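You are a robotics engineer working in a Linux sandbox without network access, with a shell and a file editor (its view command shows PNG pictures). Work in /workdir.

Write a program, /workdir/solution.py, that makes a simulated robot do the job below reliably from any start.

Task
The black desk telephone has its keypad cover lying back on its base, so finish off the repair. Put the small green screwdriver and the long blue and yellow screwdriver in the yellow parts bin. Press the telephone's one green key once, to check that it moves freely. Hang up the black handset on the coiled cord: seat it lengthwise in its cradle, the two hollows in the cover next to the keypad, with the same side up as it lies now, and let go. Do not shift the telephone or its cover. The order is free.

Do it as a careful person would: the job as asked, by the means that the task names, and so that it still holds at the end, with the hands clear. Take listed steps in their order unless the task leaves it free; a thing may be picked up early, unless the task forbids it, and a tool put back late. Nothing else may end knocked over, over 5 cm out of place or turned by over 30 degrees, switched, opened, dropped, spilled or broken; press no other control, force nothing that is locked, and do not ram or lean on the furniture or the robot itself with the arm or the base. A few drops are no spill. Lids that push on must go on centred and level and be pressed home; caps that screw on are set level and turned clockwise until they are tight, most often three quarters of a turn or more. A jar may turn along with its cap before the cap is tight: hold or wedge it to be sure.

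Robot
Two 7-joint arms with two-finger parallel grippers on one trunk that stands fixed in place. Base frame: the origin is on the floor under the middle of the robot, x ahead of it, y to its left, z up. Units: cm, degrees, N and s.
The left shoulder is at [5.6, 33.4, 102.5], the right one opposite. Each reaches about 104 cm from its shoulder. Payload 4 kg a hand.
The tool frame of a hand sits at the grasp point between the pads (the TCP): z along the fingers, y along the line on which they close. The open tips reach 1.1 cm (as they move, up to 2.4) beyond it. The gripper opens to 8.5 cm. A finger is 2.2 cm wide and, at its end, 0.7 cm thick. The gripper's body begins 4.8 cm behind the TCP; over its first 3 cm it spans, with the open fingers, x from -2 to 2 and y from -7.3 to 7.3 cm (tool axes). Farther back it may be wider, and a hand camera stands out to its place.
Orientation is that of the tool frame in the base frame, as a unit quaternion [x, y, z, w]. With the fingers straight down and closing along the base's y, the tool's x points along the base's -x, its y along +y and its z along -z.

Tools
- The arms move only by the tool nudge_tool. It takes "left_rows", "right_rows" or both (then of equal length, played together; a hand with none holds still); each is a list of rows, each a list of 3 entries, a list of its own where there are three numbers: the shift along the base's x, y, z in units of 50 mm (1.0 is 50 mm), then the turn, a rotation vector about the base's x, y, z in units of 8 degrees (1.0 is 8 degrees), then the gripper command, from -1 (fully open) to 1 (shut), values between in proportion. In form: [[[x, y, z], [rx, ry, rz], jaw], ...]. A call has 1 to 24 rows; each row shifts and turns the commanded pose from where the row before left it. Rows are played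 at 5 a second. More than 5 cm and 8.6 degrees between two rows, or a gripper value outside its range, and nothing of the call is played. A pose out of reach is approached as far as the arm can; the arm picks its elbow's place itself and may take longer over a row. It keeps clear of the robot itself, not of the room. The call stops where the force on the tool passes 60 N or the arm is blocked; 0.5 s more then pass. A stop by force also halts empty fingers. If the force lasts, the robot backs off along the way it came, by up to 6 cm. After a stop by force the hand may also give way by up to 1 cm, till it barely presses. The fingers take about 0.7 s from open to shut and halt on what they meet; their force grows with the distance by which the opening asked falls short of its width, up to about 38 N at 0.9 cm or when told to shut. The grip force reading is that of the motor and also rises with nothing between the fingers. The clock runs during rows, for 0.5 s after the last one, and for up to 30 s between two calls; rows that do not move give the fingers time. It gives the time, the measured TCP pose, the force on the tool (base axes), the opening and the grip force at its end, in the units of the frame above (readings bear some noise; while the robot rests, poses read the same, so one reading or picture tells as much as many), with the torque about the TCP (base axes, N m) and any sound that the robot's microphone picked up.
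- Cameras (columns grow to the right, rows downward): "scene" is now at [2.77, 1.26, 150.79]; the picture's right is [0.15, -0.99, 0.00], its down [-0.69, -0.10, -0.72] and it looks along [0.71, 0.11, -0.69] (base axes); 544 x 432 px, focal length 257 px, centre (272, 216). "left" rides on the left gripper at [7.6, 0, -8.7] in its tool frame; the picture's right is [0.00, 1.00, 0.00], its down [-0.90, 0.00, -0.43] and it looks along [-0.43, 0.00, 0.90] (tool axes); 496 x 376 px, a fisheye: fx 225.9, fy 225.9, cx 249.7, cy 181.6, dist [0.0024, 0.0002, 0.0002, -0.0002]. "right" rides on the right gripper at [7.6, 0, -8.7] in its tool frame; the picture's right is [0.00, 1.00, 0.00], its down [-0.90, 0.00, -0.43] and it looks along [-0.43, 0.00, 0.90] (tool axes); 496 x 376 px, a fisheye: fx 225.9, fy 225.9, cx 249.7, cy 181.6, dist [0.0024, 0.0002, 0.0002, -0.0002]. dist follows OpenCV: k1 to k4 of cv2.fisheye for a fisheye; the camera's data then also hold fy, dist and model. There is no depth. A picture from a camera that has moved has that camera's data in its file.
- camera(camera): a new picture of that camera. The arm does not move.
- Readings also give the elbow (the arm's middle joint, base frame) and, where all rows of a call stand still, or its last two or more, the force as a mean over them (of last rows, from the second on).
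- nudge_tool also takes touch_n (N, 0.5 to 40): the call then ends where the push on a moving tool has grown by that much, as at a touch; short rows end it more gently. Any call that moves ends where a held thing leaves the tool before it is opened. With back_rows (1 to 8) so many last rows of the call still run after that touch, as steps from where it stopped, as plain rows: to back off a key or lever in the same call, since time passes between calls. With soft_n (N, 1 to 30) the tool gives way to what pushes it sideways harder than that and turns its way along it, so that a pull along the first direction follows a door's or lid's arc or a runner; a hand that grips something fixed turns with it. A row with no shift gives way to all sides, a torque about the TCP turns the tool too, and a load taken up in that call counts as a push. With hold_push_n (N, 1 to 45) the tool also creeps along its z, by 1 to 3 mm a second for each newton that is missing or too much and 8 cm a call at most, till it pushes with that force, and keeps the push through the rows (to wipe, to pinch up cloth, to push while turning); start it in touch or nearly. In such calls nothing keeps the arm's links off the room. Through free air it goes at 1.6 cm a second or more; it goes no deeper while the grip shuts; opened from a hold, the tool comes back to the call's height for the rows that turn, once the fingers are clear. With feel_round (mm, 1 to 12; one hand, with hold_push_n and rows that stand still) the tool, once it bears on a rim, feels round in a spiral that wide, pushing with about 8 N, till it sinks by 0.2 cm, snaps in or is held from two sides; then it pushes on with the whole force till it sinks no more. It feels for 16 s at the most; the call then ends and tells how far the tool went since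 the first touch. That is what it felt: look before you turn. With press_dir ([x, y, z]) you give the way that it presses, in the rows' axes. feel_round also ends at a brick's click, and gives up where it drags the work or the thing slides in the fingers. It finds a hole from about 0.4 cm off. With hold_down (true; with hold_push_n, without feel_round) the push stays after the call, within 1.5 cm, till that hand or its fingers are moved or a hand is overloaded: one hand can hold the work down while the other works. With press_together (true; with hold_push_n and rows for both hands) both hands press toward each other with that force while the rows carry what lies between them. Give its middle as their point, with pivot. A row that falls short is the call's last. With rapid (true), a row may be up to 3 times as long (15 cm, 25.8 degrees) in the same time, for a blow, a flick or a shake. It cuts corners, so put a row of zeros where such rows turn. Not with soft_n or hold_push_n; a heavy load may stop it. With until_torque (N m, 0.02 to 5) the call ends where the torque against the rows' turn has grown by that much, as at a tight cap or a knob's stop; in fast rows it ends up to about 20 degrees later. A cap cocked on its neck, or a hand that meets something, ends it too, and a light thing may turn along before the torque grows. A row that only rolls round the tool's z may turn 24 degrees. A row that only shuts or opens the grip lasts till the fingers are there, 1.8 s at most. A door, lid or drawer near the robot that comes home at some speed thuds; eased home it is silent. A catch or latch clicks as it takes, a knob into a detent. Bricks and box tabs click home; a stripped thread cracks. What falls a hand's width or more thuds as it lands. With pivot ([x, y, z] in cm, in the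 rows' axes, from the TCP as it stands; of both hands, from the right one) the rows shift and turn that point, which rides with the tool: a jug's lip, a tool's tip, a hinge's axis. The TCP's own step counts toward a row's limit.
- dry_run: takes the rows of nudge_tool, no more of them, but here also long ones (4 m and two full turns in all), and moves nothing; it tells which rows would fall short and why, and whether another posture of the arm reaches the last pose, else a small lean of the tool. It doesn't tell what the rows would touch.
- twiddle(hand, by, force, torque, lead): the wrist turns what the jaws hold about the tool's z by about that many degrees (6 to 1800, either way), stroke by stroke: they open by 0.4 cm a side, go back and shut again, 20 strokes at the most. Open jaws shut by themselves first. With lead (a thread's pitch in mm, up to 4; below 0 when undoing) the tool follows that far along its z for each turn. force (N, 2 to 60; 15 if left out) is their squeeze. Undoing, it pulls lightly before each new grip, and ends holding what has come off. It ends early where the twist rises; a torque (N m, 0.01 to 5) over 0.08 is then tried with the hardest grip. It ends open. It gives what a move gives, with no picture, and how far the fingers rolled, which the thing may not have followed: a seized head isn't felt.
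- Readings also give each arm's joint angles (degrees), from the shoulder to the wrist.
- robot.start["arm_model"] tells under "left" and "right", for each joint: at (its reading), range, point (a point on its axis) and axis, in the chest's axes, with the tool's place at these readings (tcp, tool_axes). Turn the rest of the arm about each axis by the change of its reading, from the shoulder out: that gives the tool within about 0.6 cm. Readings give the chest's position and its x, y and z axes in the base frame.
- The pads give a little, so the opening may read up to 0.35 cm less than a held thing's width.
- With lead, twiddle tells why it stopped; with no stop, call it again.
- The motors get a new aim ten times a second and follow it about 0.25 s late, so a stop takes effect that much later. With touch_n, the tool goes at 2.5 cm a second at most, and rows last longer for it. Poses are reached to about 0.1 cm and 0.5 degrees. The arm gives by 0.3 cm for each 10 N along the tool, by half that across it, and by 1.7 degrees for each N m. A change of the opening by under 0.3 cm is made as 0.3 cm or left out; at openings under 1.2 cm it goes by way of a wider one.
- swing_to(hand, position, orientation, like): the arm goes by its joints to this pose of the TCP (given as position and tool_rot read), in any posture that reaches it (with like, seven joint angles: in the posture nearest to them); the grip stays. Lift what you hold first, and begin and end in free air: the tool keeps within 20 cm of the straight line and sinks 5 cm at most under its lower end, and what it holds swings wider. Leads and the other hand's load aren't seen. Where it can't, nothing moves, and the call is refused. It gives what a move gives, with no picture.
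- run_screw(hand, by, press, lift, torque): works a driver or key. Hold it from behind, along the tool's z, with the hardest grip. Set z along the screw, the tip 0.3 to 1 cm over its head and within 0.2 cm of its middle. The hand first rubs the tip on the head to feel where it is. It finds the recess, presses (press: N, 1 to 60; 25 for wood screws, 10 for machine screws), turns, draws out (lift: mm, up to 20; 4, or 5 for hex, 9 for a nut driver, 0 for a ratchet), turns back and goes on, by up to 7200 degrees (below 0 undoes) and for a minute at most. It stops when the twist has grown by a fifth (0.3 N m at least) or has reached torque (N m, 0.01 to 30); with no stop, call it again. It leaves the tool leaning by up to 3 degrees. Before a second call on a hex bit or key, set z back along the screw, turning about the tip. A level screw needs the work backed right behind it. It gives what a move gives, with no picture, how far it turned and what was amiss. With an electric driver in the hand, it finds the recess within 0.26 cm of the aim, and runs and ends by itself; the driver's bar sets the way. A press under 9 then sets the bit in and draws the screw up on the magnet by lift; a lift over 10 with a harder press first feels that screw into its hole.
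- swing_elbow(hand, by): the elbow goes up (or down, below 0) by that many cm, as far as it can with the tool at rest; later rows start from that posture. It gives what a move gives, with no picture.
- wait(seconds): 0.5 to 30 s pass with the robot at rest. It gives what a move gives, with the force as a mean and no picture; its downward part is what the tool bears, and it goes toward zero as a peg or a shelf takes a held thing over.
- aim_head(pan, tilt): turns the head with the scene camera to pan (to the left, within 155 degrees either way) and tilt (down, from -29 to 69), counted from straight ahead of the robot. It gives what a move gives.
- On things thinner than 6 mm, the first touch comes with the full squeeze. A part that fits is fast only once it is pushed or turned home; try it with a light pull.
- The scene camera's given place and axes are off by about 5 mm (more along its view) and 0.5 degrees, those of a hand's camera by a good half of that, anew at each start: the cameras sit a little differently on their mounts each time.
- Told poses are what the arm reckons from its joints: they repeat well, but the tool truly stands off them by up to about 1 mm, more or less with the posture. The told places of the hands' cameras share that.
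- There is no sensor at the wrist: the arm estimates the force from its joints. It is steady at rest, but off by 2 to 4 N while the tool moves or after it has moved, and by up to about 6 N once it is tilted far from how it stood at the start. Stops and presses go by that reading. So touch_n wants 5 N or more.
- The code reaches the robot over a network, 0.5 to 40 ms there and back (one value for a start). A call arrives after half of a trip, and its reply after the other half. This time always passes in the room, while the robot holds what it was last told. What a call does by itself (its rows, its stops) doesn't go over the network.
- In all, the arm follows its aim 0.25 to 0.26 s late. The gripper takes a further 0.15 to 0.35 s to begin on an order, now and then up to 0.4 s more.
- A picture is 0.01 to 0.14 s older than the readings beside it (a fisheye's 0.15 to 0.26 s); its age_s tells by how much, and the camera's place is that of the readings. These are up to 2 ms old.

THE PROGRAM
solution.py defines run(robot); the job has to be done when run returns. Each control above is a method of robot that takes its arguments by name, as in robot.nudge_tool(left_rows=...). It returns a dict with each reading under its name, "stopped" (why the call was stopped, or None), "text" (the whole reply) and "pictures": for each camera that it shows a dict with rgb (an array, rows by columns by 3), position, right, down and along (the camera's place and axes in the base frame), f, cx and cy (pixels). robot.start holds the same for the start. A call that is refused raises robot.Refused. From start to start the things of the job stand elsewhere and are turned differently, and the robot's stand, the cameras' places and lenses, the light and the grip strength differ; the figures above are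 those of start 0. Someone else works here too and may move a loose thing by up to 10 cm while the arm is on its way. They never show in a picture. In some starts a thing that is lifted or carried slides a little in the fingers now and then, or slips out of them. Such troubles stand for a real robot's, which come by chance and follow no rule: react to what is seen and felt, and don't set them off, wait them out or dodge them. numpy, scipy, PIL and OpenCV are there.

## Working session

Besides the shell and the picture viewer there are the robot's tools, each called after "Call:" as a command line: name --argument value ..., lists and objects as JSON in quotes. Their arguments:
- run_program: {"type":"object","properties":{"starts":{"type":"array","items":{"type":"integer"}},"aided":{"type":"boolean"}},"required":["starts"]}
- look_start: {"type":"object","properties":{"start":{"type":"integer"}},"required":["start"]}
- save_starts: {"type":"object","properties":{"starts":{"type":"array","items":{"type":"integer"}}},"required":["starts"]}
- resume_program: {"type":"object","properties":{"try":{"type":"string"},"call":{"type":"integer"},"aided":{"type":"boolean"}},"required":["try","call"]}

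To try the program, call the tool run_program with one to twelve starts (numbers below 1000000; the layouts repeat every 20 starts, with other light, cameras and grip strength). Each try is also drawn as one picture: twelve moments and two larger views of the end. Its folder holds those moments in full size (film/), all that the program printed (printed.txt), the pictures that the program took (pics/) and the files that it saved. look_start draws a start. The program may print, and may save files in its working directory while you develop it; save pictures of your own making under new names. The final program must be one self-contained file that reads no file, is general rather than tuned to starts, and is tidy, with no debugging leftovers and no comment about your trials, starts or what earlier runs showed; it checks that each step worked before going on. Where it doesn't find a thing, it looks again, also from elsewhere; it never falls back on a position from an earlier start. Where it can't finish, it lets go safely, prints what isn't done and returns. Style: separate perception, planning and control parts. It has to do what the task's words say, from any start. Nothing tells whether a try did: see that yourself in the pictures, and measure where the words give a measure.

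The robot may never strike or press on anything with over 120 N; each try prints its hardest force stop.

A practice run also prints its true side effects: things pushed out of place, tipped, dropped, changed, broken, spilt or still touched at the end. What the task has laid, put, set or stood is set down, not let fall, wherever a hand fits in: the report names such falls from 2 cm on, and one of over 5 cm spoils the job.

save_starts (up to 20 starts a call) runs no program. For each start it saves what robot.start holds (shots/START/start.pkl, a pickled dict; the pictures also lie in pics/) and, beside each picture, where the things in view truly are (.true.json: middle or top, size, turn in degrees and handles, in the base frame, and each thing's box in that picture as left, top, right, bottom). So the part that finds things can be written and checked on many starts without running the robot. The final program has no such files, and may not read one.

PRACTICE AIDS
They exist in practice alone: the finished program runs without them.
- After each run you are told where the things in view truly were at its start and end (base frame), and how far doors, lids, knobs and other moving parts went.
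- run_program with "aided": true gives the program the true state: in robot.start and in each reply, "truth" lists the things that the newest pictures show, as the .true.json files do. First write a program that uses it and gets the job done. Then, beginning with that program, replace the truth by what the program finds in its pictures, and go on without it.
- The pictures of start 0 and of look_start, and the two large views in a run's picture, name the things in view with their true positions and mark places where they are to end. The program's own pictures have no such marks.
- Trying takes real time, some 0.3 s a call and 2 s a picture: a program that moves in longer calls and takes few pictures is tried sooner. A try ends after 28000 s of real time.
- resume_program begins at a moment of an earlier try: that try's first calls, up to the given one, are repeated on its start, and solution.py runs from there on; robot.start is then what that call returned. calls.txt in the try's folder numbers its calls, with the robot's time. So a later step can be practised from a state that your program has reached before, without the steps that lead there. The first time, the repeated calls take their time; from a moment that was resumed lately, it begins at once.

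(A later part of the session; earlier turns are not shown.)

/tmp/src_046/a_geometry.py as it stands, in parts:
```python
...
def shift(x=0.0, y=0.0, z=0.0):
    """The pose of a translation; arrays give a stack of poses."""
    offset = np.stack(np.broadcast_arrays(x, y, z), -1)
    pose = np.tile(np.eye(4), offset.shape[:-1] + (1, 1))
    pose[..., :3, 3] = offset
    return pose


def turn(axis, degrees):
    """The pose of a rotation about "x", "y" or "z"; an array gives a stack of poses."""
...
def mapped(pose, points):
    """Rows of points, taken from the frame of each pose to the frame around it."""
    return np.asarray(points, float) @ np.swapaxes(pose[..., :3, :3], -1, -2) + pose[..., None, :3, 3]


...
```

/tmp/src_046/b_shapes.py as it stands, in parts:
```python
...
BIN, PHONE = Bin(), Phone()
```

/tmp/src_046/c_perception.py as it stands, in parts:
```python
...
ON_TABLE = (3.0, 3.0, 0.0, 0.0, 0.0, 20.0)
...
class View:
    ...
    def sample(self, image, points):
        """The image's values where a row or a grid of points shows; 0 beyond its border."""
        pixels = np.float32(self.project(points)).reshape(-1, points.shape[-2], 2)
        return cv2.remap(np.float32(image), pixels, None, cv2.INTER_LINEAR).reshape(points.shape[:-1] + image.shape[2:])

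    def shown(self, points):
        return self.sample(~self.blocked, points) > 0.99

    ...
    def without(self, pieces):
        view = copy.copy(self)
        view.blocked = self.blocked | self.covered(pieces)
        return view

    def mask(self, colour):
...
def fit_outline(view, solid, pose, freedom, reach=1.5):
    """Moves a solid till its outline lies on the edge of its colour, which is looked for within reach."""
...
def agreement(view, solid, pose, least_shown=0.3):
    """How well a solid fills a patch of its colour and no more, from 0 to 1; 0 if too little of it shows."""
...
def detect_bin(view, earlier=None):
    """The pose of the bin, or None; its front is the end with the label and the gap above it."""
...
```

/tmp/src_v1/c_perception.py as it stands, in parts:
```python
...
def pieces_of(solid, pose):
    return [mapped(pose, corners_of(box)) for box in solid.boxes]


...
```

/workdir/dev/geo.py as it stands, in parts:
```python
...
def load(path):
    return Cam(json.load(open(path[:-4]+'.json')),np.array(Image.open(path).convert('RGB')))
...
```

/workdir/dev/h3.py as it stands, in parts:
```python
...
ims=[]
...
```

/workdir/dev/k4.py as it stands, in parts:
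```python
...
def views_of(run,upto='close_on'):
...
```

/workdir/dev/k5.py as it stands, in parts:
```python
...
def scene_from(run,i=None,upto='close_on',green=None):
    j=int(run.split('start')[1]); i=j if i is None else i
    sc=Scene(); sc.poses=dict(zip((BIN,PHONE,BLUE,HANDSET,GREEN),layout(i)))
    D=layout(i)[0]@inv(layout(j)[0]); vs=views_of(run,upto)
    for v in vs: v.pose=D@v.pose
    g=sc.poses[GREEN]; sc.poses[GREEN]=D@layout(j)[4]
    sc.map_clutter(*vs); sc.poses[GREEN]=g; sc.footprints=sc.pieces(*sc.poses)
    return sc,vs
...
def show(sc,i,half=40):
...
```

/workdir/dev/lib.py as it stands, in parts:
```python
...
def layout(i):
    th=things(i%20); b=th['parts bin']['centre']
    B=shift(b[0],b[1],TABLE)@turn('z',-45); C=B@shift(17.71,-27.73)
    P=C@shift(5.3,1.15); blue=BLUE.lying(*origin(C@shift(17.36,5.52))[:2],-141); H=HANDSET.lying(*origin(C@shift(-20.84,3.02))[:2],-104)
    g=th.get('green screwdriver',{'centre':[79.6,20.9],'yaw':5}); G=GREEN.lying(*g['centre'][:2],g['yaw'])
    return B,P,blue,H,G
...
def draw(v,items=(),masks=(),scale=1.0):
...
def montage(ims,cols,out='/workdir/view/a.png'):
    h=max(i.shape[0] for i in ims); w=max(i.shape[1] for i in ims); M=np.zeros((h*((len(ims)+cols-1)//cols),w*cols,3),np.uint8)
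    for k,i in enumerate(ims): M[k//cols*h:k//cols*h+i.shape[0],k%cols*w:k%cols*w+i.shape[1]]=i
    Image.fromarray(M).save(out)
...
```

```bash
cd /workdir && grep -v -e "^ *#" -e "measure_keypad" -e "phone (" -e "locate handset" -e "None$" runs/051_start104/log.txt | cut -c1-150 | sed -n 12,150p; cat dev/q2.py; sed -n 1,80p dev/hooks.py | grep -n -i -e pickle -e save
```

```text
      in bin []
  > pick_up green screwdriver function
    > hover_over green screwdriver function
      > find green screwdriver
          locate green screwdriver (61.08 13.80 75.63|yaw -130.6 pitch 3.0)
          locate parts bin (67.28 36.42 75.00|yaw -44.9 pitch -0.0)
          locate blue screwdriver (85.11 3.60 75.90|yaw 50.0 pitch 3.0)
      > calibrate left
      > refine left green screwdriver Grasp('left', -4.2, 180, 0) open 2.4 cost 4.85 tool (63.80 16.98 77.43|yaw 49.4 pitch -0.0)
          locate green screwdriver (61.15 13.77 75.63|yaw -131.0 pitch 3.0)
          locate parts bin (62.00 36.98 75.00|yaw -134.3 pitch -0.0)
      < refine Grasp('left', -4.2, 180, 0) open 2.4 cost 5.06 tool (63.90 16.93 77.43|yaw 49.0 pitch -0.0)
      > refine left green screwdriver Grasp('left', -4.2, 180, 0) open 2.4 cost 5.06 tool (63.90 16.93 77.43|yaw 49.0 pitch -0.0)
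          locate green screwdriver (61.16 13.73 75.63|yaw -130.9 pitch 3.0)
          locate parts bin (62.00 36.98 75.00|yaw -134.3 pitch -0.0)
      < refine Grasp('left', -4.2, 180, 0) open 2.4 cost 5.14 tool (63.90 16.90 77.43|yaw 49.1 pitch -0.0)
    < hover_over Grasp('left', -4.2, 180, 0) open 2.4 cost 5.14 tool (63.90 16.90 77.43|yaw 49.1 pitch -0.0)
    > close_on green screwdriver Grasp('left', -4.2, 180, 0) open 2.4 cost 5.14 tool (63.90 16.90 77.43|yaw 49.1 pitch -0.0)
      > feel_toward (63.90 16.90 77.42|yaw 49.1 pitch -0.0)
      < feel_toward 0.04
    < close_on True
    > feel_toward (68.41 18.28 77.73|yaw 25.1 pitch -0.0)
    < feel_toward 1.31
    > let_go 0.80
    > hover_over green screwdriver function
      > find green screwdriver
          locate green screwdriver (63.98 15.44 75.63|yaw -150.2 pitch 3.0)
          locate parts bin (67.84 37.31 75.00|yaw 136.5 pitch -0.0)
          locate blue screwdriver (85.95 2.62 75.90|yaw 31.7 pitch 3.0)
      > calibrate left
      > refine left green screwdriver Grasp('left', -4.2, 0, 6) open 2.4 cost 2.62 tool (67.78 17.61 77.53|yaw -150.2 pitch -6.0)
          locate green screwdriver (64.10 15.46 75.63|yaw -149.9 pitch 3.0)
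          locate parts bin (67.84 37.31 75.00|yaw 136.5 pitch -0.0)
      < refine Grasp('left', -4.2, 0, 6) open 3.0 cost 2.19 tool (67.89 17.65 77.53|yaw -149.9 pitch -6.0)
      > refine left green screwdriver Grasp('left', -4.2, 0, 6) open 3.0 cost 2.19 tool (67.89 17.65 77.53|yaw -149.9 pitch -6.0)
          locate green screwdriver (64.07 15.49 75.63|yaw -150.5 pitch 3.0)
          locate parts bin (67.84 37.31 75.00|yaw 136.5 pitch -0.0)
      < refine Grasp('left', -4.2, 0, 6) open 3.0 cost 2.30 tool (67.88 17.64 77.53|yaw -150.5 pitch -6.0)
    < hover_over Grasp('left', -4.2, 0, 6) open 3.0 cost 2.30 tool (67.88 17.64 77.53|yaw -150.5 pitch -6.0)
    > close_on green screwdriver Grasp('left', -4.2, 0, 6) open 3.0 cost 2.30 tool (67.88 17.64 77.53|yaw -150.5 pitch -6.0)
      > feel_toward (67.87 17.64 77.48|yaw -150.5 pitch -6.0)
      < feel_toward 0.06
    < close_on True
    > feel_toward (71.85 18.74 77.83|yaw -166.5 pitch -6.0)
    < feel_toward 0.07
    > let_go 0.80
    > hover_over green screwdriver function
      > find green screwdriver
          locate green screwdriver (67.52 17.89 75.63|yaw -166.8 pitch 3.0)
          locate parts bin (67.38 37.33 75.00|yaw 135.3 pitch -0.0)
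          locate blue screwdriver (76.39 -3.98 75.90|yaw -143.0 pitch 3.0)
      > calibrate left
      > refine left green screwdriver Grasp('left', -2.2, 0, 0) open 3.0 cost 0.52 tool (69.66 18.39 77.43|yaw -166.8 pitch -0.0)
          locate green screwdriver (67.62 17.89 75.63|yaw -167.0 pitch 3.0)
          locate parts bin (68.02 37.62 75.00|yaw 137.3 pitch -0.0)
      < refine Grasp('left', -2.2, 0, 0) open 3.0 cost 0.91 tool (69.79 18.26 77.55|yaw -167.0 pitch -0.0)
      > refine left green screwdriver Grasp('left', -2.2, 0, 0) open 3.0 cost 0.91 tool (69.79 18.26 77.55|yaw -167.0 pitch -0.0)
          locate green screwdriver (67.64 17.93 75.63|yaw -167.2 pitch 3.0)
          locate parts bin (67.96 37.74 75.00|yaw 135.1 pitch -0.0)
      < refine Grasp('left', -2.2, 0, 0) open 3.0 cost 0.53 tool (69.78 18.41 77.43|yaw -167.2 pitch -0.0)
    < hover_over Grasp('left', -2.2, 0, 0) open 3.0 cost 0.53 tool (69.78 18.41 77.43|yaw -167.2 pitch -0.0)
    > close_on green screwdriver Grasp('left', -2.2, 0, 0) open 3.0 cost 0.53 tool (69.78 18.41 77.43|yaw -167.2 pitch -0.0)
      > feel_toward (69.78 18.41 77.38|yaw -167.2 pitch -0.0)
      < feel_toward 0.07
    < close_on True
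  > lower_into_bin 3.50
    > look_at_load
        fit_held [0.1s] told (67.65 17.99 83.63|yaw -167.5 pitch 2.8) fitted (67.53 18.00 83.63|yaw -167.6 pitch 2.8) rel (0.11 -0.04 0.00|yaw -0.1 pi
    < look_at_load View
      into_bin Placement(0.49 tool (72.68 40.98 78.18|yaw -101.3 pitch 0.0) thing (72.49 38.67 76.40|yaw -100.9 pitch 3.0))
    > carry (72.68 40.98 91.98|yaw -101.3 pitch 0.0)
    > look_at_load
        fit_held [0.1s] told (72.55 38.71 90.14|yaw -101.1 pitch 3.0) fitted (72.12 36.55 90.02|yaw -100.8 pitch 2.9) rel (2.20 -0.00 0.00|yaw 0.3 pit
    < look_at_load View
      locate parts bin (67.96 37.74 75.00|yaw 135.1 pitch -0.0)
      into_bin Placement(1.08 tool (71.97 41.18 78.02|yaw -101.4 pitch 0.0) thing (71.20 36.74 76.10|yaw -100.9 pitch 3.0))
    > carry (71.97 41.18 91.82|yaw -101.4 pitch 0.0)
    > feel_toward (71.97 41.18 86.02|yaw -101.4 pitch 0.0)
    < feel_toward 0.09
    > feel_toward (71.97 41.18 86.02|yaw -101.4 pitch 0.0)
    < feel_toward 0.09
    > feel_toward (71.97 41.18 78.02|yaw -101.4 pitch 0.0)
    < feel_toward 0.58
    > let_go
  < lower_into_bin True
  > check_bin
      locate parts bin (67.62 37.19 75.00|yaw 136.2 pitch -0.0)
      locate green screwdriver (71.72 37.11 75.93|yaw -101.3 pitch 3.0)
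      in bin ['green screwdriver']
> stow blue screwdriver
  > check_bin
      locate parts bin (67.63 37.19 75.00|yaw 136.2 pitch -0.0)
      locate green screwdriver (71.72 37.12 75.93|yaw -101.3 pitch 3.0)
      in bin ['green screwdriver']
  > pick_up blue screwdriver function
    > hover_over blue screwdriver function
      > find blue screwdriver
          locate blue screwdriver (76.49 -4.08 75.90|yaw -142.0 pitch 3.0)
      > calibrate right
      > refine right blue screwdriver Grasp('right', -6.5, 180, 24) open 3.5 cost 2.24 tool (81.16 -0.73 77.90|yaw 34.4 pitch -23.8)
          locate blue screwdriver (76.48 -4.06 75.90|yaw -141.7 pitch 3.0)
          locate parts bin (67.73 37.28 75.00|yaw 136.6 pitch -0.0)
      < refine Grasp('right', -6.5, 180, 24) open 3.5 cost 2.33 tool (81.13 -0.68 77.90|yaw 34.7 pitch -23.8)
      > refine right blue screwdriver Grasp('right', -6.5, 180, 24) open 3.5 cost 2.33 tool (81.13 -0.68 77.90|yaw 34.7 pitch -23.8)
          locate blue screwdriver (76.49 -4.01 75.90|yaw -142.0 pitch 3.0)
          locate parts bin (67.73 37.28 75.00|yaw 136.6 pitch -0.0)
      < refine Grasp('right', -6.5, 180, 24) open 3.5 cost 2.31 tool (81.17 -0.66 77.90|yaw 34.4 pitch -23.8)
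    < hover_over Grasp('right', -6.5, 180, 24) open 3.5 cost 2.31 tool (81.17 -0.66 77.90|yaw 34.4 pitch -23.8)
    > close_on blue screwdriver Grasp('right', -6.5, 180, 24) open 3.5 cost 2.31 tool (81.17 -0.66 77.90|yaw 34.4 pitch -23.8)
      > feel_toward (81.17 -0.66 77.90|yaw 34.4 pitch -23.8)
      < feel_toward 0.05
    < close_on True
  > lower_into_bin 3.50
    > look_at_load
        fit_held [0.1s] told (76.52 -4.07 83.92|yaw -141.9 pitch 2.8) fitted (76.86 -4.15 83.93|yaw -139.9 pitch 2.8) rel (-0.22 0.27 0.00|yaw 2.0 pit
    < look_at_load View
      into_bin Placement(inf tool (73.17 39.38 78.28|yaw 11.7 pitch -24.4) thing (67.82 37.98 76.30|yaw -167.4 pitch 3.0))
  < lower_into_bin False
  > hand_over
      plan_onto_table [1.4s] Placement(3.01 tool (73.21 20.19 78.51|yaw 4.7 pitch -21.9) thing (67.73 19.28 75.90|yaw -165.0 pitch 3.0))
    > lay_on_table (73.21 20.19 78.51|yaw 4.7 pitch -21.9)
      > carry (73.21 20.19 86.51|yaw 4.7 pitch -21.9)
      > feel_toward (73.21 20.19 78.51|yaw 4.7 pitch -21.9)
      < feel_toward 0.04
      > let_go
  > check_bin
      locate parts bin (68.00 37.58 75.00|yaw 136.4 pitch -0.0)
      locate green screwdriver (71.68 37.13 75.93|yaw -100.9 pitch 3.0)
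      in bin ['green screwdriver']
  > pick_up blue screwdriver function
    > hover_over blue screwdriver function
      > find blue screwdriver
          locate blue screwdriver (67.19 20.69 75.90|yaw -164.6 pitch 3.0)
          locate parts bin (67.68 37.47 75.00|yaw 135.7 pitch -0.0)
          locate green screwdriver (71.95 37.06 75.93|yaw -92.7 pitch 3.0)
      > calibrate left
      > refine left blue screwdriver Grasp('left', -5.7, 0, -12) open 7.2 cost 1.15 tool (72.88 20.28 77.69|yaw -165.5 pitch 12.0)
          locate blue screwdriver (67.29 20.67 75.90|yaw -164.3 pitch 3.0)
          locate parts bin (68.49 38.19 75.00|yaw 136.0 pitch -0.0)
from k5 import *
from multiprocessing import Pool
RUNS=['043_start14','043_start8','043_start18','043_start17']
def cases(sc):
    P,B=sc.poses[PHONE],sc.poses[BIN]
    for shape in (GREEN,BLUE):
        r=shape.body[:,3].max()
        for flip in (0,180):
            for name,frame,offs in (('phone right',P@shift(9.0+r,1.5)@turn('z',90),(-4,0,4)),('phone back',P@shift(0,11.45+r)@turn('z',0),(-7,-4,-1)),
                               ('phone left',P@shift(-8.8-r,1.5)@turn('z',90),(0,6)),('bin right',B@shift(7.2+r,0)@turn('z',90),(-7,0,7))):
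                for o in offs:
                    f=frame@shift(o)@turn('z',flip)
                    yield shape,f'{name} {o} flip {flip}',shape.lying(*origin(f)[:2],heading(f))
def job(i):
    sc,_=scene_from(RUNS[i%4],i); out=[]; keep=dict(sc.poses)
    for shape,name,pose in cases(sc):
        sc.poses=dict(keep); sc.poses.pop(GREEN); sc.poses[shape]=pose
        t=time.time(); gs=plan_taking(sc,shape,RS); s='%2d %s %-26s'%(i,shape.name[:5],name)
        if gs:
            g=min(gs,key=lambda g:g.cost); s+=' grasp %s %.1f open %.1f'%(g.style,g.cost,g.opening)
            d=plan_drag(sc,shape,g,reaches[g.side])
            if d is not None: s+=' drag %s %.0f'%((inv(pose)[:3,:3]@(origin(d)-origin(g.tool)))[:2].round(1),apart(d,g.tool)[1])
        else:
            t=time.time(); p=plan_push(sc,shape,RS)
            s+=' NONE' if p.side is None else ' push %s %.1f stroke %s lean %.0f'%(p.side,p.cost,(pose[:3,:3].T@origin(p.stroke))[:2].round(1),np.degrees(np.arccos(-p.start[2,2])))
        out.append(s+' [%.1fs]'%(time.time()-t))
    return out
if __name__=='__main__':
    with Pool(4) as pool:
        for o in pool.map(job,[int(a) for a in sys.argv[1:]]): print('\n'.join(o))
```

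```bash
cd /workdir && cat dev/k5.py | head -50; cat dev/lib.py | head -60; grep -n "camera\|locate parts bin\|> close_on" runs/051_start104/log.txt | sed -n 1,32p | cut -c1-110; ls runs/051_start104/pics/*.png | head -24 | tr '\n' ' '; sed -n '/^def detect_bin/,/^def [a-z_]*(/p' src/c_perception.py
```

```text
from k4 import *
from plantest import reaches,RS
def scene_from(run,i=None,upto='close_on',green=None):
    j=int(run.split('start')[1]); i=j if i is None else i
    sc=Scene(); sc.poses=dict(zip((BIN,PHONE,BLUE,HANDSET,GREEN),layout(i)))
    D=layout(i)[0]@inv(layout(j)[0]); vs=views_of(run,upto)
    for v in vs: v.pose=D@v.pose
    g=sc.poses[GREEN]; sc.poses[GREEN]=D@layout(j)[4]
    sc.map_clutter(*vs); sc.poses[GREEN]=g; sc.footprints=sc.pieces(*sc.poses)
    return sc,vs
def slab_gap(i,g):
    fr,slab=phone_slab(i)
    pts=np.vstack([mapped(shift(z=z)@g.entering(g.opening),dense(g.opening)) for z in np.arange(0,6,0.5)]+[mapped(g.tool,dense(g.width))])
    b=np.abs(mapped(inv(slab),pts))-(8.5,3.95,0.55)
    return (norm(np.maximum(b,0),axis=-1)+np.minimum(b.max(-1),0)).min()
def dense(o): return np.vstack([mirrored(along_line(finger_outline(o),0.3)),mirrored(along_line(finger_outline(o),0.3)*(0,1,1)),hand_points(o)])
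def show(sc,i,half=40):
    c=sc.clutter; top=((c.gaps==0)*(c.levels-TABLE)[:,None,None]).max(0)
    im=cv2.applyColorMap(np.uint8(top/5.5*255),cv2.COLORMAP_JET)[...,::-1].copy(); im[(top==0)]=(90,90,90); im[c.open[0]&(top==0)]=255
    im=cv2.resize(im,None,fx=3,fy=3,interpolation=cv2.INTER_NEAREST)
    px=lambda p: np.int32((c.index(np.asarray(p))[:0:-1].T+0.5)*3)
    cv2.polylines(im,[px(mapped(phone_slab(i)[1],[(-8.5,-3.95,0),(8.5,-3.95,0),(8.5,3.95,0),(-8.5,3.95,0)]))],True,(0,0,0),1)
    for p in sc.pieces(*sc.poses): cv2.polylines(im,[cv2.convexHull(px(p))],True,(255,0,255),1)
    m=px([origin(sc.poses[PHONE])])[0]; h=int(half/c.CELL*3)
    im=np.pad(im,((h,h),(h,h),(0,0)))[m[1]:m[1]+2*h,m[0]:m[0]+2*h]
    return im[::-1]
if __name__=='__main__':
    ims=[]
    for run in sys.argv[1:]:
        t=time.time(); sc,vs=scene_from(run); print(run,len(vs),time.time()-t); ims.append(show(sc,int(run.split('start')[1])))
    montage(ims,2)
import sys, json, time, glob, os
sys.path.insert(0,'/workdir/dev')
from PIL import Image
for _f in ('a_geometry','b_shapes','c_perception','d_planning'):
    exec(compile(open(f'/workdir/src/{_f}.py').read(),_f,'exec'))
from layouts import things
np.set_printoptions(precision=2,suppress=True,linewidth=190)
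def layout(i):
    th=things(i%20); b=th['parts bin']['centre']
    B=shift(b[0],b[1],TABLE)@turn('z',-45); C=B@shift(17.71,-27.73)
    P=C@shift(5.3,1.15); blue=BLUE.lying(*origin(C@shift(17.36,5.52))[:2],-141); H=HANDSET.lying(*origin(C@shift(-20.84,3.02))[:2],-104)
    g=th.get('green screwdriver',{'centre':[79.6,20.9],'yaw':5}); G=GREEN.lying(*g['centre'][:2],g['yaw'])
    return B,P,blue,H,G
def load(path,opening=8.5,mount=None):
    d=json.load(open(path[:-4]+'.json')); d['rgb']=np.array(Image.open(path).convert('RGB'))
    v=View(d,np.eye(4) if mount is None else mount); v.raw=d['rgb']
    if v.fisheye is not None:
        v.tool=v.told@inv(CAMERA_MOUNT); v.blocked|=v.covered([mapped(v.tool,p) for p in hand_pieces(opening)])
    return v
def draw(v,items=(),masks=(),scale=1.0):
    im=cv2.resize(v.raw,None,fx=scale,fy=scale,interpolation=cv2.INTER_CUBIC); im=(255*(im/255.)**0.75).astype(np.uint8)
    def outline(m,c):
        m=cv2.resize(m.astype(np.uint8),im.shape[1::-1],interpolation=cv2.INTER_NEAREST); im[(m>0)&(cv2.erode(m,np.ones((3,3)))==0)]=c
    outline(v.blocked,(255,0,255))
    for m in masks: outline(m,(0,255,255))
    for solid,pose in items:
        if pose is None: continue
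        px=v.pixels.reshape(-1,2); k=close_by(v,solid,pose,px,2.5); m=np.zeros(len(px),bool); m[k]=solid.gaps(pose,v.eye,v.rays(px[k]))<0; outline(m.reshape(v.blocked.shape),(255,0,0))
    return im
def montage(ims,cols,out='/workdir/view/a.png'):
    h=max(i.shape[0] for i in ims); w=max(i.shape[1] for i in ims); M=np.zeros((h*((len(ims)+cols-1)//cols),w*cols,3),np.uint8)
    for k,i in enumerate(ims): M[k//cols*h:k//cols*h+i.shape[0],k%cols*w:k%cols*w+i.shape[1]]=i
    Image.fromarray(M).save(out)
def err(p,t):
    if p is None: return 'None'
    d=inv(t)@p; return '(%.2f %.2f %.2f|%.1f)'%(*origin(d),heading(d))
6:  #5 camera scene
8:    locate parts bin (67.66 37.68 75.00|yaw -44.1 pitch -0.0)
11:  #7 camera scene
15:    #10 camera left
20:    #13 camera left
25:    #16 camera left
32:    #20 camera right
37:    #23 camera right
42:    #26 camera right
50:  #30 camera right
68:    #42 camera right
69:      locate parts bin (67.86 37.02 75.00|yaw -44.8 pitch -0.0)
77:        #45 camera right
79:          locate parts bin (67.28 36.42 75.00|yaw -44.9 pitch -0.0)
85:        #49 camera left
87:          locate parts bin (62.00 36.98 75.00|yaw -134.3 pitch -0.0)
92:        #53 camera left
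94:          locate parts bin (62.00 36.98 75.00|yaw -134.3 pitch -0.0)
98:    > close_on green screwdriver Grasp('left', -4.2, 180, 0) open 2.4 cost 5.14 tool (63.90 16.90 77.43|yaw
102:      #57 camera left
115:        #65 camera left
117:          locate parts bin (67.84 37.31 75.00|yaw 136.5 pitch -0.0)
122:        #68 camera left
124:          locate parts bin (67.84 37.31 75.00|yaw 136.5 pitch -0.0)
129:        #72 camera left
131:          locate parts bin (67.84 37.31 75.00|yaw 136.5 pitch -0.0)
135:    > close_on green screwdriver Grasp('left', -4.2, 0, 6) open 3.0 cost 2.30 tool (67.88 17.64 77.53|yaw 
139:      #76 camera left
154:        #86 camera left
156:          locate parts bin (67.38 37.33 75.00|yaw 135.3 pitch -0.0)
161:        #89 camera left
163:          locate parts bin (68.02 37.62 75.00|yaw 137.3 pitch -0.0)
runs/051_start104/pics/000_left.png runs/051_start104/pics/000_right.png runs/051_start104/pics/000_scene.png runs/051_start104/pics/007_scene.png runs/051_start104/pics/009_scene.png runs/051_start104/pics/013_left.png runs/051_start104/pics/017_left.png runs/051_start104/pics/021_left.png runs/051_start104/pics/026_right.png runs/051_start104/pics/030_right.png runs/051_start104/pics/034_right.png runs/051_start104/pics/039_right.png runs/051_start104/pics/054_right.png runs/051_start104/pics/058_right.png runs/051_start104/pics/063_left.png runs/051_start104/pics/068_left.png runs/051_start104/pics/073_left.png runs/051_start104/pics/083_left.png runs/051_start104/pics/087_left.png runs/051_start104/pics/092_left.png runs/051_start104/pics/097_left.png runs/051_start104/pics/109_left.png runs/051_start104/pics/113_left.png runs/051_start104/pics/117_left.png def detect_bin(view, earlier=None):
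    """The pose of the bin, or None; its front is the end with the label and the gap above it."""
    if earlier is not None:
        pose = fit_outline(view, BIN, earlier, ON_TABLE)
        unmoved = within(pose, earlier, 0.7, 3.0)
        if agreement(view, BIN, pose, 0.6 if unmoved else 0.3) > 0.8:
            return pose
        if unmoved and agreement(view, BIN, pose, 0.1) > 0.8:
            return earlier
    yellow = view.mask("yellow")
    labels, count = ndimage.label(morphed(yellow, cv2.MORPH_OPEN, 2))
    found = []
    for label in 1 + np.argsort(-np.bincount(labels.ravel(), minlength=count + 1)[1:])[:3]:
        ray = view.rays(view.pixels[labels == label].mean(0))
        x, y, _ = view.eye + ray * (TABLE + BIN.HEIGHT / 2 - view.eye[2]) / min(ray[2], -0.05)
        seen_area = (labels == label).sum() * view.pixel_size(BIN, shift(x, y, TABLE)) ** 2
        if seen_area > 100 and np.hypot(x - view.area[0], y - view.area[1]) < view.area[2]:
            poses = [fit_outline(view, BIN, shift(x, y, TABLE) @ turn("z", yaw), ON_TABLE, 4.0)
                     for yaw in range(0, 180, 30)]
            found += [(agreement(view, BIN, pose), pose) for pose in poses]
    score, pose = max(found, key=lambda pair: pair[0], default=(0.0, None))
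    if score < 0.7:
        return None
    ways = (pose, pose @ turn("z", 180.0))
    if earlier is not None:
        return min(ways, key=lambda way: apart(way, earlier)[1])
    front = np.stack(combinations(np.arange(-5, 5.1, 0.5), -11.6, np.arange(2, 11.6, 0.5)), -1)
    return max(ways, key=lambda way: view.sample(~yellow & ~view.blocked, mapped(way, front)).mean())


def showing_in_bin(view, shape, bin_pose):
```

```bash
cd /workdir && sed -n '/^def agreement/,/^def detect_bin/p' src/c_perception.py | head -60; sed -n '/^def fit_outline/,/^def agreement/p' src/c_perception.py; grep -n "def views_of" -A22 dev/k*.py | head -40; cat > dev/r1.py <<'E'
from k5 import *
run='051_start104'
B=layout(4)[0]; early=shift(67.28,36.42,75)@turn('z',-44.9); ims=[]
for n in ('058_right','063_left','068_left','083_left'):
    v=load(f'/workdir/runs/{run}/pics/{n}.png',8.5 if n!='068_left' else 2.4)
    p=fit_outline(v,BIN,early,ON_TABLE); d=detect_bin(v,early)
    print(n,err(p,B),[round(agreement(v,BIN,p,s),2) for s in (0.6,0.3,0.1)],'true',[round(agreement(v,BIN,B,s),2) for s in (0.6,0.3,0.1)],err(d,B),d is not None and agreement(v,BIN,d))
    ims.append(draw(v,[(BIN,d)],[v.mask('yellow')],1.3))
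sc,vs=scene_from(run,4); ims.append(show(sc,4,32))
montage(ims,3)
E
cd dev && python r1.py
```

```text
def agreement(view, solid, pose, least_shown=0.3):
    """How well a solid fills a patch of its colour and no more, from 0 to 1; 0 if too little of it shows."""
    stride = 1 if view.fisheye is None else 2
    pixels = view.pixels[::stride, ::stride].reshape(-1, 2)
    column, row = pixels[close_by(view, solid, pose, pixels, 2.5)].T
    gaps, pixel = solid.gaps(pose, view.eye, view.rays(np.c_[column, row])), view.pixel_size(solid, pose)
    shown, coloured = ~view.blocked[row, column], silhouette(view, solid, pose)[row, column]
    inside, around = gaps < -0.5 * pixel, shown & (gaps > 0.1 + pixel) & (gaps < 0.6 + 2 * pixel)
    in_frame = view.sample(np.ones(view.blocked.shape), mapped(pose, solid.body[:, :3])).mean()
    if (inside & shown).sum() < 12 or in_frame * shown[inside].mean() < least_shown:
        return 0.0
    return max(coloured[inside & shown].mean() - coloured[around].sum() / max(around.sum(), 1), 0.0)


def ground_around(view, shape, pose):
    """The share of a thing's surroundings that has the colour of the table or the bin."""
    beside = shape.width / 2 + np.array((0.8, 1.4, 2.0))
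    points = mapped(pose, np.stack(combinations(shape.body[::4, 0], np.r_[beside, -beside], -shape.rest_height), -1))
    return view.sample(view.mask("white") | view.mask("yellow"), points).sum() / (view.shown(points).sum() + 1)


def end_evidence(view, shape, pose):
    """How much speaks for a thing lying this way round: a screwdriver's cap, the handset's cord."""
    if shape is HANDSET:
        level = view.rgb.mean(-1)
        thin_lines = (1 - level / (ndimage.grey_closing(level, 5) + 0.01)) * ~silhouette(view, shape, pose)
        radius, angle = np.meshgrid(np.arange(1.2, 3.1, 0.2), np.radians(np.arange(110, 251, 4)))
        arcs = mapped(pose, np.stack([radius * np.cos(angle) - 9.3, radius * np.sin(angle), 0 * radius - 2.0], -1))
        return min(4 * np.median(view.sample(thin_lines * ~view.blocked, arcs).max(0)), 1.0)
    x, y = np.meshgrid(shape.cap_edge - np.arange(0.3, 1.2, 0.2), np.linspace(-0.3, 0.3, 5))
    cap = mapped(pose, np.stack([x, y, 0 * x + 0.7 * shape.body[0, 3]], -1))
    return view.sample(view.mask(shape.trim), cap).mean(0).max()


def unevenness(view, shape, pose):
    """How much the edge of a thing's colour strays from its outline."""
    gaps = shape.gaps(pose, view.eye, edge_rays(view, shape, pose, 2.0)[2])
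    gaps = np.r_[gaps[np.abs(gaps) < 0.5], 0.0]
    return np.abs(gaps - np.median(gaps)).mean()


def refit_lying(view, shape, pose):
    """A lying thing's pose, fitted from a guess, and how well it agrees with the picture."""
    floor = origin(pose)[2] - shape.rest_height
    pose = fit_outline(view, shape, pose, ON_TABLE if view.shows(shape, pose, 0.75) else UNTURNED)
    pose = shape.lying(*origin(pose)[:2], heading(pose), floor)
    return pose, agreement(view, shape, pose)


def likely_places(view, shape):
    """Rough poses, either way round, at which a picture shows something of a thing's colour and size."""
    cell = shape.width / 9
    grid = plane_grid(shape.middle, np.ptp(shape.body[:, 0]) / 2 + shape.width / 2 + 1.0, cell)
    grid = grid[np.abs(grid[:, 0, 1]) < shape.width / 2 + 1.0]
    template = np.float32((norm(grid[..., None, :2] - shape.body[:, :2], axis=-1) < shape.body[:, 3]).any(-1))
    centre = shape.lying(*view.area[:2], 0.0)
    image = view.mask("dark") if shape is HANDSET else silhouette(view, shape, centre)
    places = matches(view, image, template, cell, origin(centre)[2], view.area, range(0, 180, 10), 3)
    places = [(shape.lying(x, y, yaw) @ inv(shape.middle), likeness) for x, y, yaw, likeness in places]
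    return [(pose, likeness) for pose, likeness in places if likeness > 0.5 and view.shows(shape, pose, 0.75)]
def fit_outline(view, solid, pose, freedom, reach=1.5):
    """Moves a solid till its outline lies on the edge of its colour, which is looked for within reach."""
    inner, outer, between = edge_rays(view, solid, pose, 2.0 + 2 * reach)
    free, pixel = np.flatnonzero(freedom), view.pixel_size(solid, pose)

    def posed(values):
        motion = np.zeros(6)
        motion[free] = values[:-1] * np.take(freedom, free)
        return pose @ solid.middle @ twist(motion) @ inv(solid.middle)

    # The last value is by how much the colour spreads beyond the true outline.
    values = np.zeros(len(free) + 1)
    for band in np.geomspace(reach, max(0.2, 2 * pixel), 4):
        inside, outside = (solid.gaps(posed(values), view.eye, rays) for rays in (inner, outer))
        rays = between[(np.abs(inside) < band) & (outside > inside)]
        if len(rays) < 12:
            break

        def errors(values, rays=rays, scale=band / 3):
            gaps = (solid.gaps(posed(values), view.eye, rays) - 0.3 * pixel * values[-1]) / scale
            return np.r_[np.sign(gaps) * np.sqrt(np.log1p(gaps ** 2)), values]

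        values = least_squares(errors, values, diff_step=1e-3, max_nfev=15, xtol=1e-3).x
    return posed(values)


def agreement(view, solid, pose, least_shown=0.3):
dev/k4.py:3:def views_of(run,upto='close_on'):
dev/k4.py-4-    d='/workdir/runs/'+run; f=d+'/log.txt' if os.path.exists(d+'/log.txt') else d+'/printed.txt'
dev/k4.py-5-    L=open(f).read().splitlines(); w={'L':8.5,'R':8.5}; out=[]; mounts={}
dev/k4.py-6-    for l in L:
dev/k4.py-7-        if '> '+upto in l: break
dev/k4.py-8-        m=re.search(r'#(\d+) nudge_tool (.) .* w ([\d.]+)',l)
dev/k4.py-9-        if m: w[m.group(2)]=float(m.group(3))
dev/k4.py-10-        m=re.search(r'#(\d+) camera (left|right)',l)
dev/k4.py-11-        if m: out.append((int(m.group(1)),m.group(2),w[m.group(2)[0].upper()]))
dev/k4.py-12-        if 'keys' in l and '{' in l: mounts=ast.literal_eval(l[l.index('{'):])
dev/k4.py-13-    return [load(pic(run,c),o,twist(np.array(mounts[s]))) for c,s,o in out]
dev/k4.py-14-def phone_slab(i):
dev/k4.py-15-    b=layout(i)[2]; fr=shift(*origin(b)[:2],TABLE)@turn('z',heading(b))
dev/k4.py-16-    return fr, fr@shift(6.0,8.5,4.45)@turn('z',11)
dev/k4.py-17-if __name__=='__main__':
dev/k4.py-18-  ims=[]
dev/k4.py-19-  for run in sys.argv[1:]:
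dev/k4.py-20-    i=int(run.split('start')[1]); vs=views_of(run); fr,slab=phone_slab(i); B,Pn,bl,H,G=layout(i)
dev/k4.py-21-    cell=0.25; levels=np.arange(0.5,5.6,0.5)
dev/k4.py-22-    grid=np.stack([plane_grid(fr@shift(-2,3,h),16,cell) for h in levels])
dev/k4.py-23-    lo=np.full(grid.shape,9.0); hi=np.zeros(grid.shape); bare=np.zeros(grid.shape[:-1],int); n=bare*0
dev/k4.py-24-    for v in vs:
dev/k4.py-25-        v=v.without(pieces_of(BIN,B)); g=grid.reshape(-1,grid.shape[-2],3)
058_right (-0.50 0.41 0.00|-0.4) [np.float64(0.97), np.float64(0.97), np.float64(0.97)] true [np.float64(0.89), np.float64(0.89), np.float64(0.89)] (-0.50 0.41 0.00|-0.4) 0.9671433675371478
063_left (-0.32 0.56 0.00|0.3) [0.0, np.float64(0.73), np.float64(0.73)] true [0.0, np.float64(0.76), np.float64(0.76)] (-0.37 0.50 0.00|1.0) 0.7379733716016901
068_left (-0.14 -0.13 0.00|-0.6) [0.0, np.float64(0.8), np.float64(0.8)] true [0.0, np.float64(0.79), np.float64(0.79)] (-0.17 -0.14 0.00|0.1) 0.8078941177618463
083_left (-0.13 0.13 0.00|1.9) [np.float64(0.97), np.float64(0.97), np.float64(0.97)] true [np.float64(0.94), np.float64(0.94), np.float64(0.94)] (-0.13 0.13 0.00|1.9) 0.9660831966602057
```

View /workdir/view/a.png

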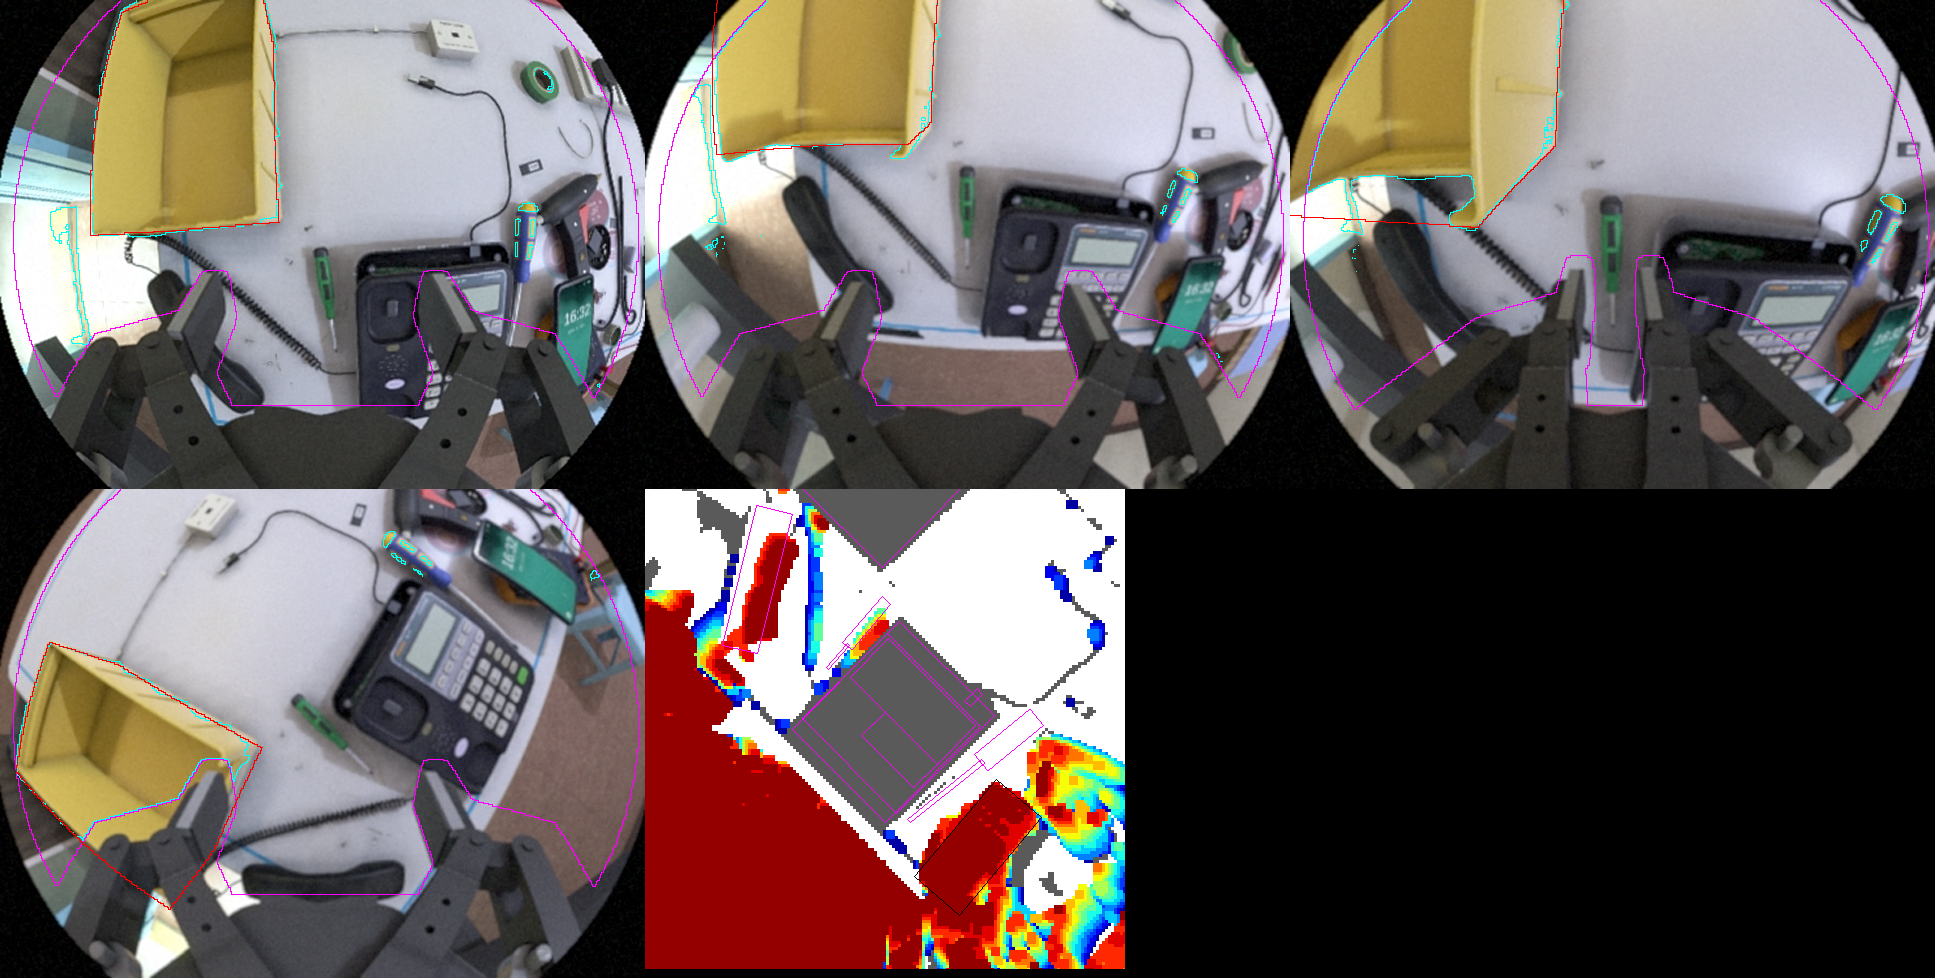

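```bash
cd /workdir && sed -n '1,/^def plane_grid/p' src/c_perception.py | head -130; cat > dev/r2.py <<'E'
from k5 import *
run='051_start104'
v=load(f'/workdir/runs/{run}/pics/063_left.png')
print(agreement(v,BIN,shift(62,36.98,75)@turn('z',-134.3)))
P=layout(4)[1]
for v in views_of(run):
    pts=mapped(P,[(x,7.0,0) for x in (-9.5,-10.3,-12.7,-13.5,-15,-17)])
    print((inv(P)@np.r_[v.eye,1])[:3].round(0),v.sample(v.rgb,pts).mean(-1).round(2),v.sample(v.mask('white'),pts).round(1),v.sample(v.rgb,pts)[1].round(2),v.sample(v.rgb,mapped(P,[(-10.3,7,3.5)]))[0].round(2),v.without(pieces_of(PHONE,P)).shown(mapped(P,[(-10.3,7,3.5)])))
E
cd dev && python r2.py
```

```text
# ======================================================================================
# Perception: from pictures to the poses of things
# ======================================================================================

WORK_AREA = (60.0, 0.0, 60.0)  # x, y and radius of what the arms can reach on the table

# How far a thing may shift along and turn about each of its axes in a fit.
ON_TABLE = (3.0, 3.0, 0.0, 0.0, 0.0, 20.0)
UNTURNED = (3.0, 3.0, 0.0, 0.0, 0.0, 0.0)
IN_FINGERS = (1.5, 0.15, 0.0, 0.0, 0.0, 2.0)


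def morphed(mask, operation, radius):
    disc = cv2.getStructuringElement(cv2.MORPH_ELLIPSE, (2 * radius + 1, 2 * radius + 1))
    return cv2.morphologyEx(mask.astype(np.uint8), operation, disc) > 0


def convex_patches(mask):
    """Each patch of a mask, filled out to its convex hull."""
    filled = np.zeros(mask.shape, np.uint8)
    for contour in cv2.findContours(mask.astype(np.uint8), cv2.RETR_EXTERNAL, cv2.CHAIN_APPROX_SIMPLE)[0]:
        cv2.fillConvexPoly(filled, cv2.convexHull(contour), 1)
    return filled > 0


def plane_grid(frame, half, cell):
0.7569475141577494
[ 3. -3. 32.] [0.1  0.17 0.43 0.69 0.81 0.82] [0.  0.  0.9 1.  1.  0. ] [0.18 0.17 0.18] [0.17 0.31 0.19] [ True]
[ 4. -3. 32.] [0.11 0.16 0.42 0.74 0.87 0.9 ] [0.  0.  0.8 1.  1.  1. ] [0.16 0.16 0.18] [0.19 0.3  0.21] [ True]
[ 4. -4. 40.] [0.12 0.27 0.35 0.54 0.83 0.85] [0.  0.  0.  0.  0.  0.6] [0.28 0.27 0.27] [0.19 0.19 0.21] [False]
[ 3. -4. 31.] [0.2  0.19 0.2  0.19 0.49 0.89] [0. 0. 0. 0. 0. 0.] [0.19 0.19 0.2 ] [0.18 0.19 0.2 ] [False]
[ 3. -4. 31.] [0.1  0.14 0.38 0.74 0.88 0.88] [0.  0.  0.3 1.  1.  1. ] [0.13 0.14 0.16] [0.21 0.36 0.24] [ True]
[ 3. -4. 39.] [0.14 0.25 0.43 0.74 0.86 0.86] [0.  0.  0.6 1.  1.  1. ] [0.27 0.26 0.24] [0.15 0.27 0.18] [ True]
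[ 8. -3. 22.] [0.18 0.19 0.35 0.89 1.07 0.8 ] [0. 0. 0. 0. 0. 0.] [0.18 0.18 0.21] [0.93 0.93 0.9 ] [False]
[-23.  18.  35.] [0.36 0.33 0.41 0.73 0.83 0.86] [0. 0. 0. 0. 0. 0.] [0.33 0.34 0.31] [0.33 0.31 0.29] [False]
[-11.  14.  31.] [0.33 0.33 0.46 0.71 0.86 0.86] [0. 0. 1. 1. 1. 1.] [0.35 0.33 0.31] [0.35 0.33 0.3 ] [ True]
[-12.  18.  29.] [0.35 0.35 0.49 0.76 0.88 0.87] [0. 0. 1. 1. 1. 1.] [0.38 0.35 0.32] [0.37 0.35 0.33] [ True]
[-12.  18.  20.] [0.33 0.31 0.42 0.73 0.85 0.86] [0.  0.  1.  0.1 0.1 1. ] [0.34 0.31 0.29] [0.33 0.31 0.28] [False]
```

```bash
cd /workdir && sed -n '/^class View/,/^def matches/p' src/c_perception.py | head -125; ls runs/*/log.txt | tr '\n' ' '
```

```text
class View:
    """A picture with its camera; blocked marks the pixels that are not to be used."""

    def __init__(self, picture, mount_error=np.eye(4)):
        axes = np.transpose([picture[name] for name in ("right", "down", "along")])
        self.told = rigid(picture["position"], Rotation.from_matrix(axes))
        self.pose = self.told @ mount_error
        self.focal = np.array([picture["f"], picture.get("fy", picture["f"])])
        self.centre = np.array([picture["cx"], picture["cy"]])
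        self.fisheye = np.r_[1.0, picture["dist"]] if picture.get("model") == "fisheye" else None
        rgb = cv2.GaussianBlur(np.asarray(picture["rgb"], np.float32), (0, 0), 0.6)
        self.rgb = rgb / self.white(rgb)
        self.pixels = np.stack(np.indices(rgb.shape[:2])[::-1], -1)
        self.blocked = np.zeros(rgb.shape[:2], bool)
        self.area = WORK_AREA
        if self.fisheye is not None:
            self.blocked = norm(self.pixels - self.centre, axis=-1) > rgb.shape[1] / 2 - 8
            self.area = (*(self.eye + 15.0 * self.pose[:3, 2])[:2], 32.0)

    @property
    def eye(self):
        return origin(self.pose)

    @staticmethod
    def white(rgb):
        """The colour of the white table, as the mean of the brighter among the nearly grey pixels."""
        level = rgb.max(-1)
        grey = (rgb.min(-1) > 0.78 * level) & (level > 90)
        if grey.mean() < 0.02:
            return np.percentile(level, 98)
        low, high = np.percentile(level[grey], (50, 85))
        return rgb[grey & (level >= low) & (level <= high)].mean(0)

    def project(self, points, pose=None):
        pose = self.pose if pose is None else pose
        local = (points - origin(pose)) @ pose[:3, :3]
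        if self.fisheye is None:
            return self.centre + self.focal * local[..., :2] / np.maximum(local[..., 2:], 1e-3)
        radius = norm(local[..., :2], axis=-1, keepdims=True) + 1e-9
        angle = np.arctan2(radius, local[..., 2:])
        return self.centre + self.focal * local[..., :2] * angle * np.polyval(self.fisheye[::-1], angle ** 2) / radius

    def rays(self, pixels):
        flat = (pixels - self.centre) / self.focal
        radius = norm(flat, axis=-1, keepdims=True) + 1e-9
        angle = np.arctan(radius) if self.fisheye is None else radius / np.polyval(self.fisheye[::-1], radius ** 2)
        return np.concatenate([flat / radius * np.sin(angle), np.cos(angle)], -1) @ self.pose[:3, :3].T

    def pixel_size(self, solid, pose):
        return norm(middle_of(solid, pose) - self.eye) / self.focal[0]

    def sample(self, image, points):
        """The image's values where a row or a grid of points shows; 0 beyond its border."""
        pixels = np.float32(self.project(points)).reshape(-1, points.shape[-2], 2)
        return cv2.remap(np.float32(image), pixels, None, cv2.INTER_LINEAR).reshape(points.shape[:-1] + image.shape[2:])

    def shown(self, points):
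        return self.sample(~self.blocked, points) > 0.99

    def shows(self, solid, pose, share=1.0):
        return self.shown(mapped(pose, solid.body[:, :3])).mean() >= share

    def covered(self, pieces):
        """The pixels behind convex pieces, each given by its corners."""
        mask = np.zeros(self.blocked.shape, np.uint8)
        for corners in pieces:
            edges = np.vstack([np.linspace(a, b, 7) for a, b in itertools.combinations(corners, 2)])
            edges = edges[(edges - self.eye) @ self.pose[:3, 2] > 0]
            if len(edges):
                cv2.fillConvexPoly(mask, cv2.convexHull(np.int32(self.project(edges).clip(-1e4, 1e4))), 1)
        return morphed(mask, cv2.MORPH_DILATE, 4)

    def remounted(self, mount_error):
        view = copy.copy(self)
        view.pose = self.told @ mount_error
        return view

    def without(self, pieces):
        view = copy.copy(self)
        view.blocked = self.blocked | self.covered(pieces)
        return view

    def mask(self, colour):
        red, green, blue = np.moveaxis(self.rgb, -1, 0)
        level, spread = self.rgb.mean(-1), np.ptp(self.rgb, axis=-1)
        if colour == "yellow":
            mask = (green - blue > np.maximum(0.22 * red, 1.3 * (red - green)) + 0.015) & (green < 1.08 * red)
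        elif colour == "blue":
            mask = blue - np.maximum(red, green) > np.maximum(np.maximum(0.2 * blue, 0.06), 1.6 * (green - red))
        elif colour == "green":
            mask = green - np.maximum(red, blue) > np.maximum(0.17 * green, 0.045)
        elif colour == "white":
            surroundings = ndimage.grey_closing(level, 7)
            mask = (level > np.maximum(0.4, 0.85 * surroundings)) & (spread < 0.28 * level)
        else:
            mask = (level < 0.4) & (spread < 0.15)
        return mask & ~self.blocked


def matches(view, image, template, cell, height, area, yaws, count):
runs/019_start20/log.txt runs/019_start24/log.txt runs/019_start30/log.txt runs/019_start39/log.txt runs/020_start22/log.txt runs/020_start26/log.txt runs/020_start27/log.txt runs/020_start28/log.txt runs/020_start30/log.txt runs/020_start44/log.txt runs/021_start29/log.txt runs/021_start31/log.txt runs/021_start32/log.txt runs/021_start33/log.txt runs/021_start34/log.txt runs/021_start35/log.txt runs/021_start36/log.txt runs/021_start37/log.txt runs/021_start38/log.txt runs/021_start40/log.txt runs/021_start41/log.txt runs/021_start47/log.txt runs/023_start42/log.txt runs/023_start43/log.txt runs/023_start45/log.txt runs/023_start46/log.txt runs/023_start54/log.txt runs/023_start57/log.txt runs/024_start34/log.txt runs/025_start60/log.txt runs/025_start61/log.txt runs/025_start62/log.txt runs/025_start63/log.txt runs/025_start64/log.txt runs/025_start65/log.txt runs/025_start66/log.txt runs/025_start67/log.txt runs/026_start62/log.txt runs/026_start65/log.txt runs/026_start66/log.txt runs/026_start68/log.txt runs/026_start69/log.txt runs/026_start70/log.txt runs/027_start65/log.txt runs/028_start71/log.txt runs/028_start72/log.txt runs/028_start73/log.txt runs/028_start74/log.txt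 runs/028_start75/log.txt runs/028_start76/log.txt runs/028_start77/log.txt runs/028_start78/log.txt runs/028_start79/log.txt runs/028_start80/log.txt runs/032_start100/log.txt runs/032_start120/log.txt runs/032_start81/log.txt runs/032_start82/log.txt runs/032_start83/log.txt runs/032_start84/log.txt runs/032_start85/log.txt runs/032_start86/log.txt runs/032_start87/log.txt runs/032_start88/log.txt runs/032_start89/log.txt runs/032_start90/log.txt runs/040_start91/log.txt runs/040_start98/log.txt runs/040_start99/log.txt runs/041_start99/log.txt runs/042_start91/log.txt runs/043_start11/log.txt runs/043_start12/log.txt runs/043_start14/log.txt runs/043_start17/log.txt runs/043_start18/log.txt runs/043_start8/log.txt runs/044_start11/log.txt runs/045_start11/log.txt runs/045_start12/log.txt runs/045_start14/log.txt runs/045_start6/log.txt runs/045_start8/log.txt runs/047_start11/log.txt runs/047_start12/log.txt runs/047_start2/log.txt runs/047_start6/log.txt runs/047_start8/log.txt runs/048_start11/log.txt runs/048_start12/log.txt runs/048_start2/log.txt runs/048_start6/log.txt runs/048_start8/log.txt runs/049_start1/log.txt runs/049_start13/log.txt runs/049_start3/log.txt runs/049_start7/log.txt runs/050_start11/log.txt runs/050_start12/log.txt runs/050_start13/log.txt runs/050_start15/log.txt runs/050_start2/log.txt runs/050_start3/log.txt runs/050_start6/log.txt runs/050_start7/log.txt runs/051_start104/log.txt 
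```

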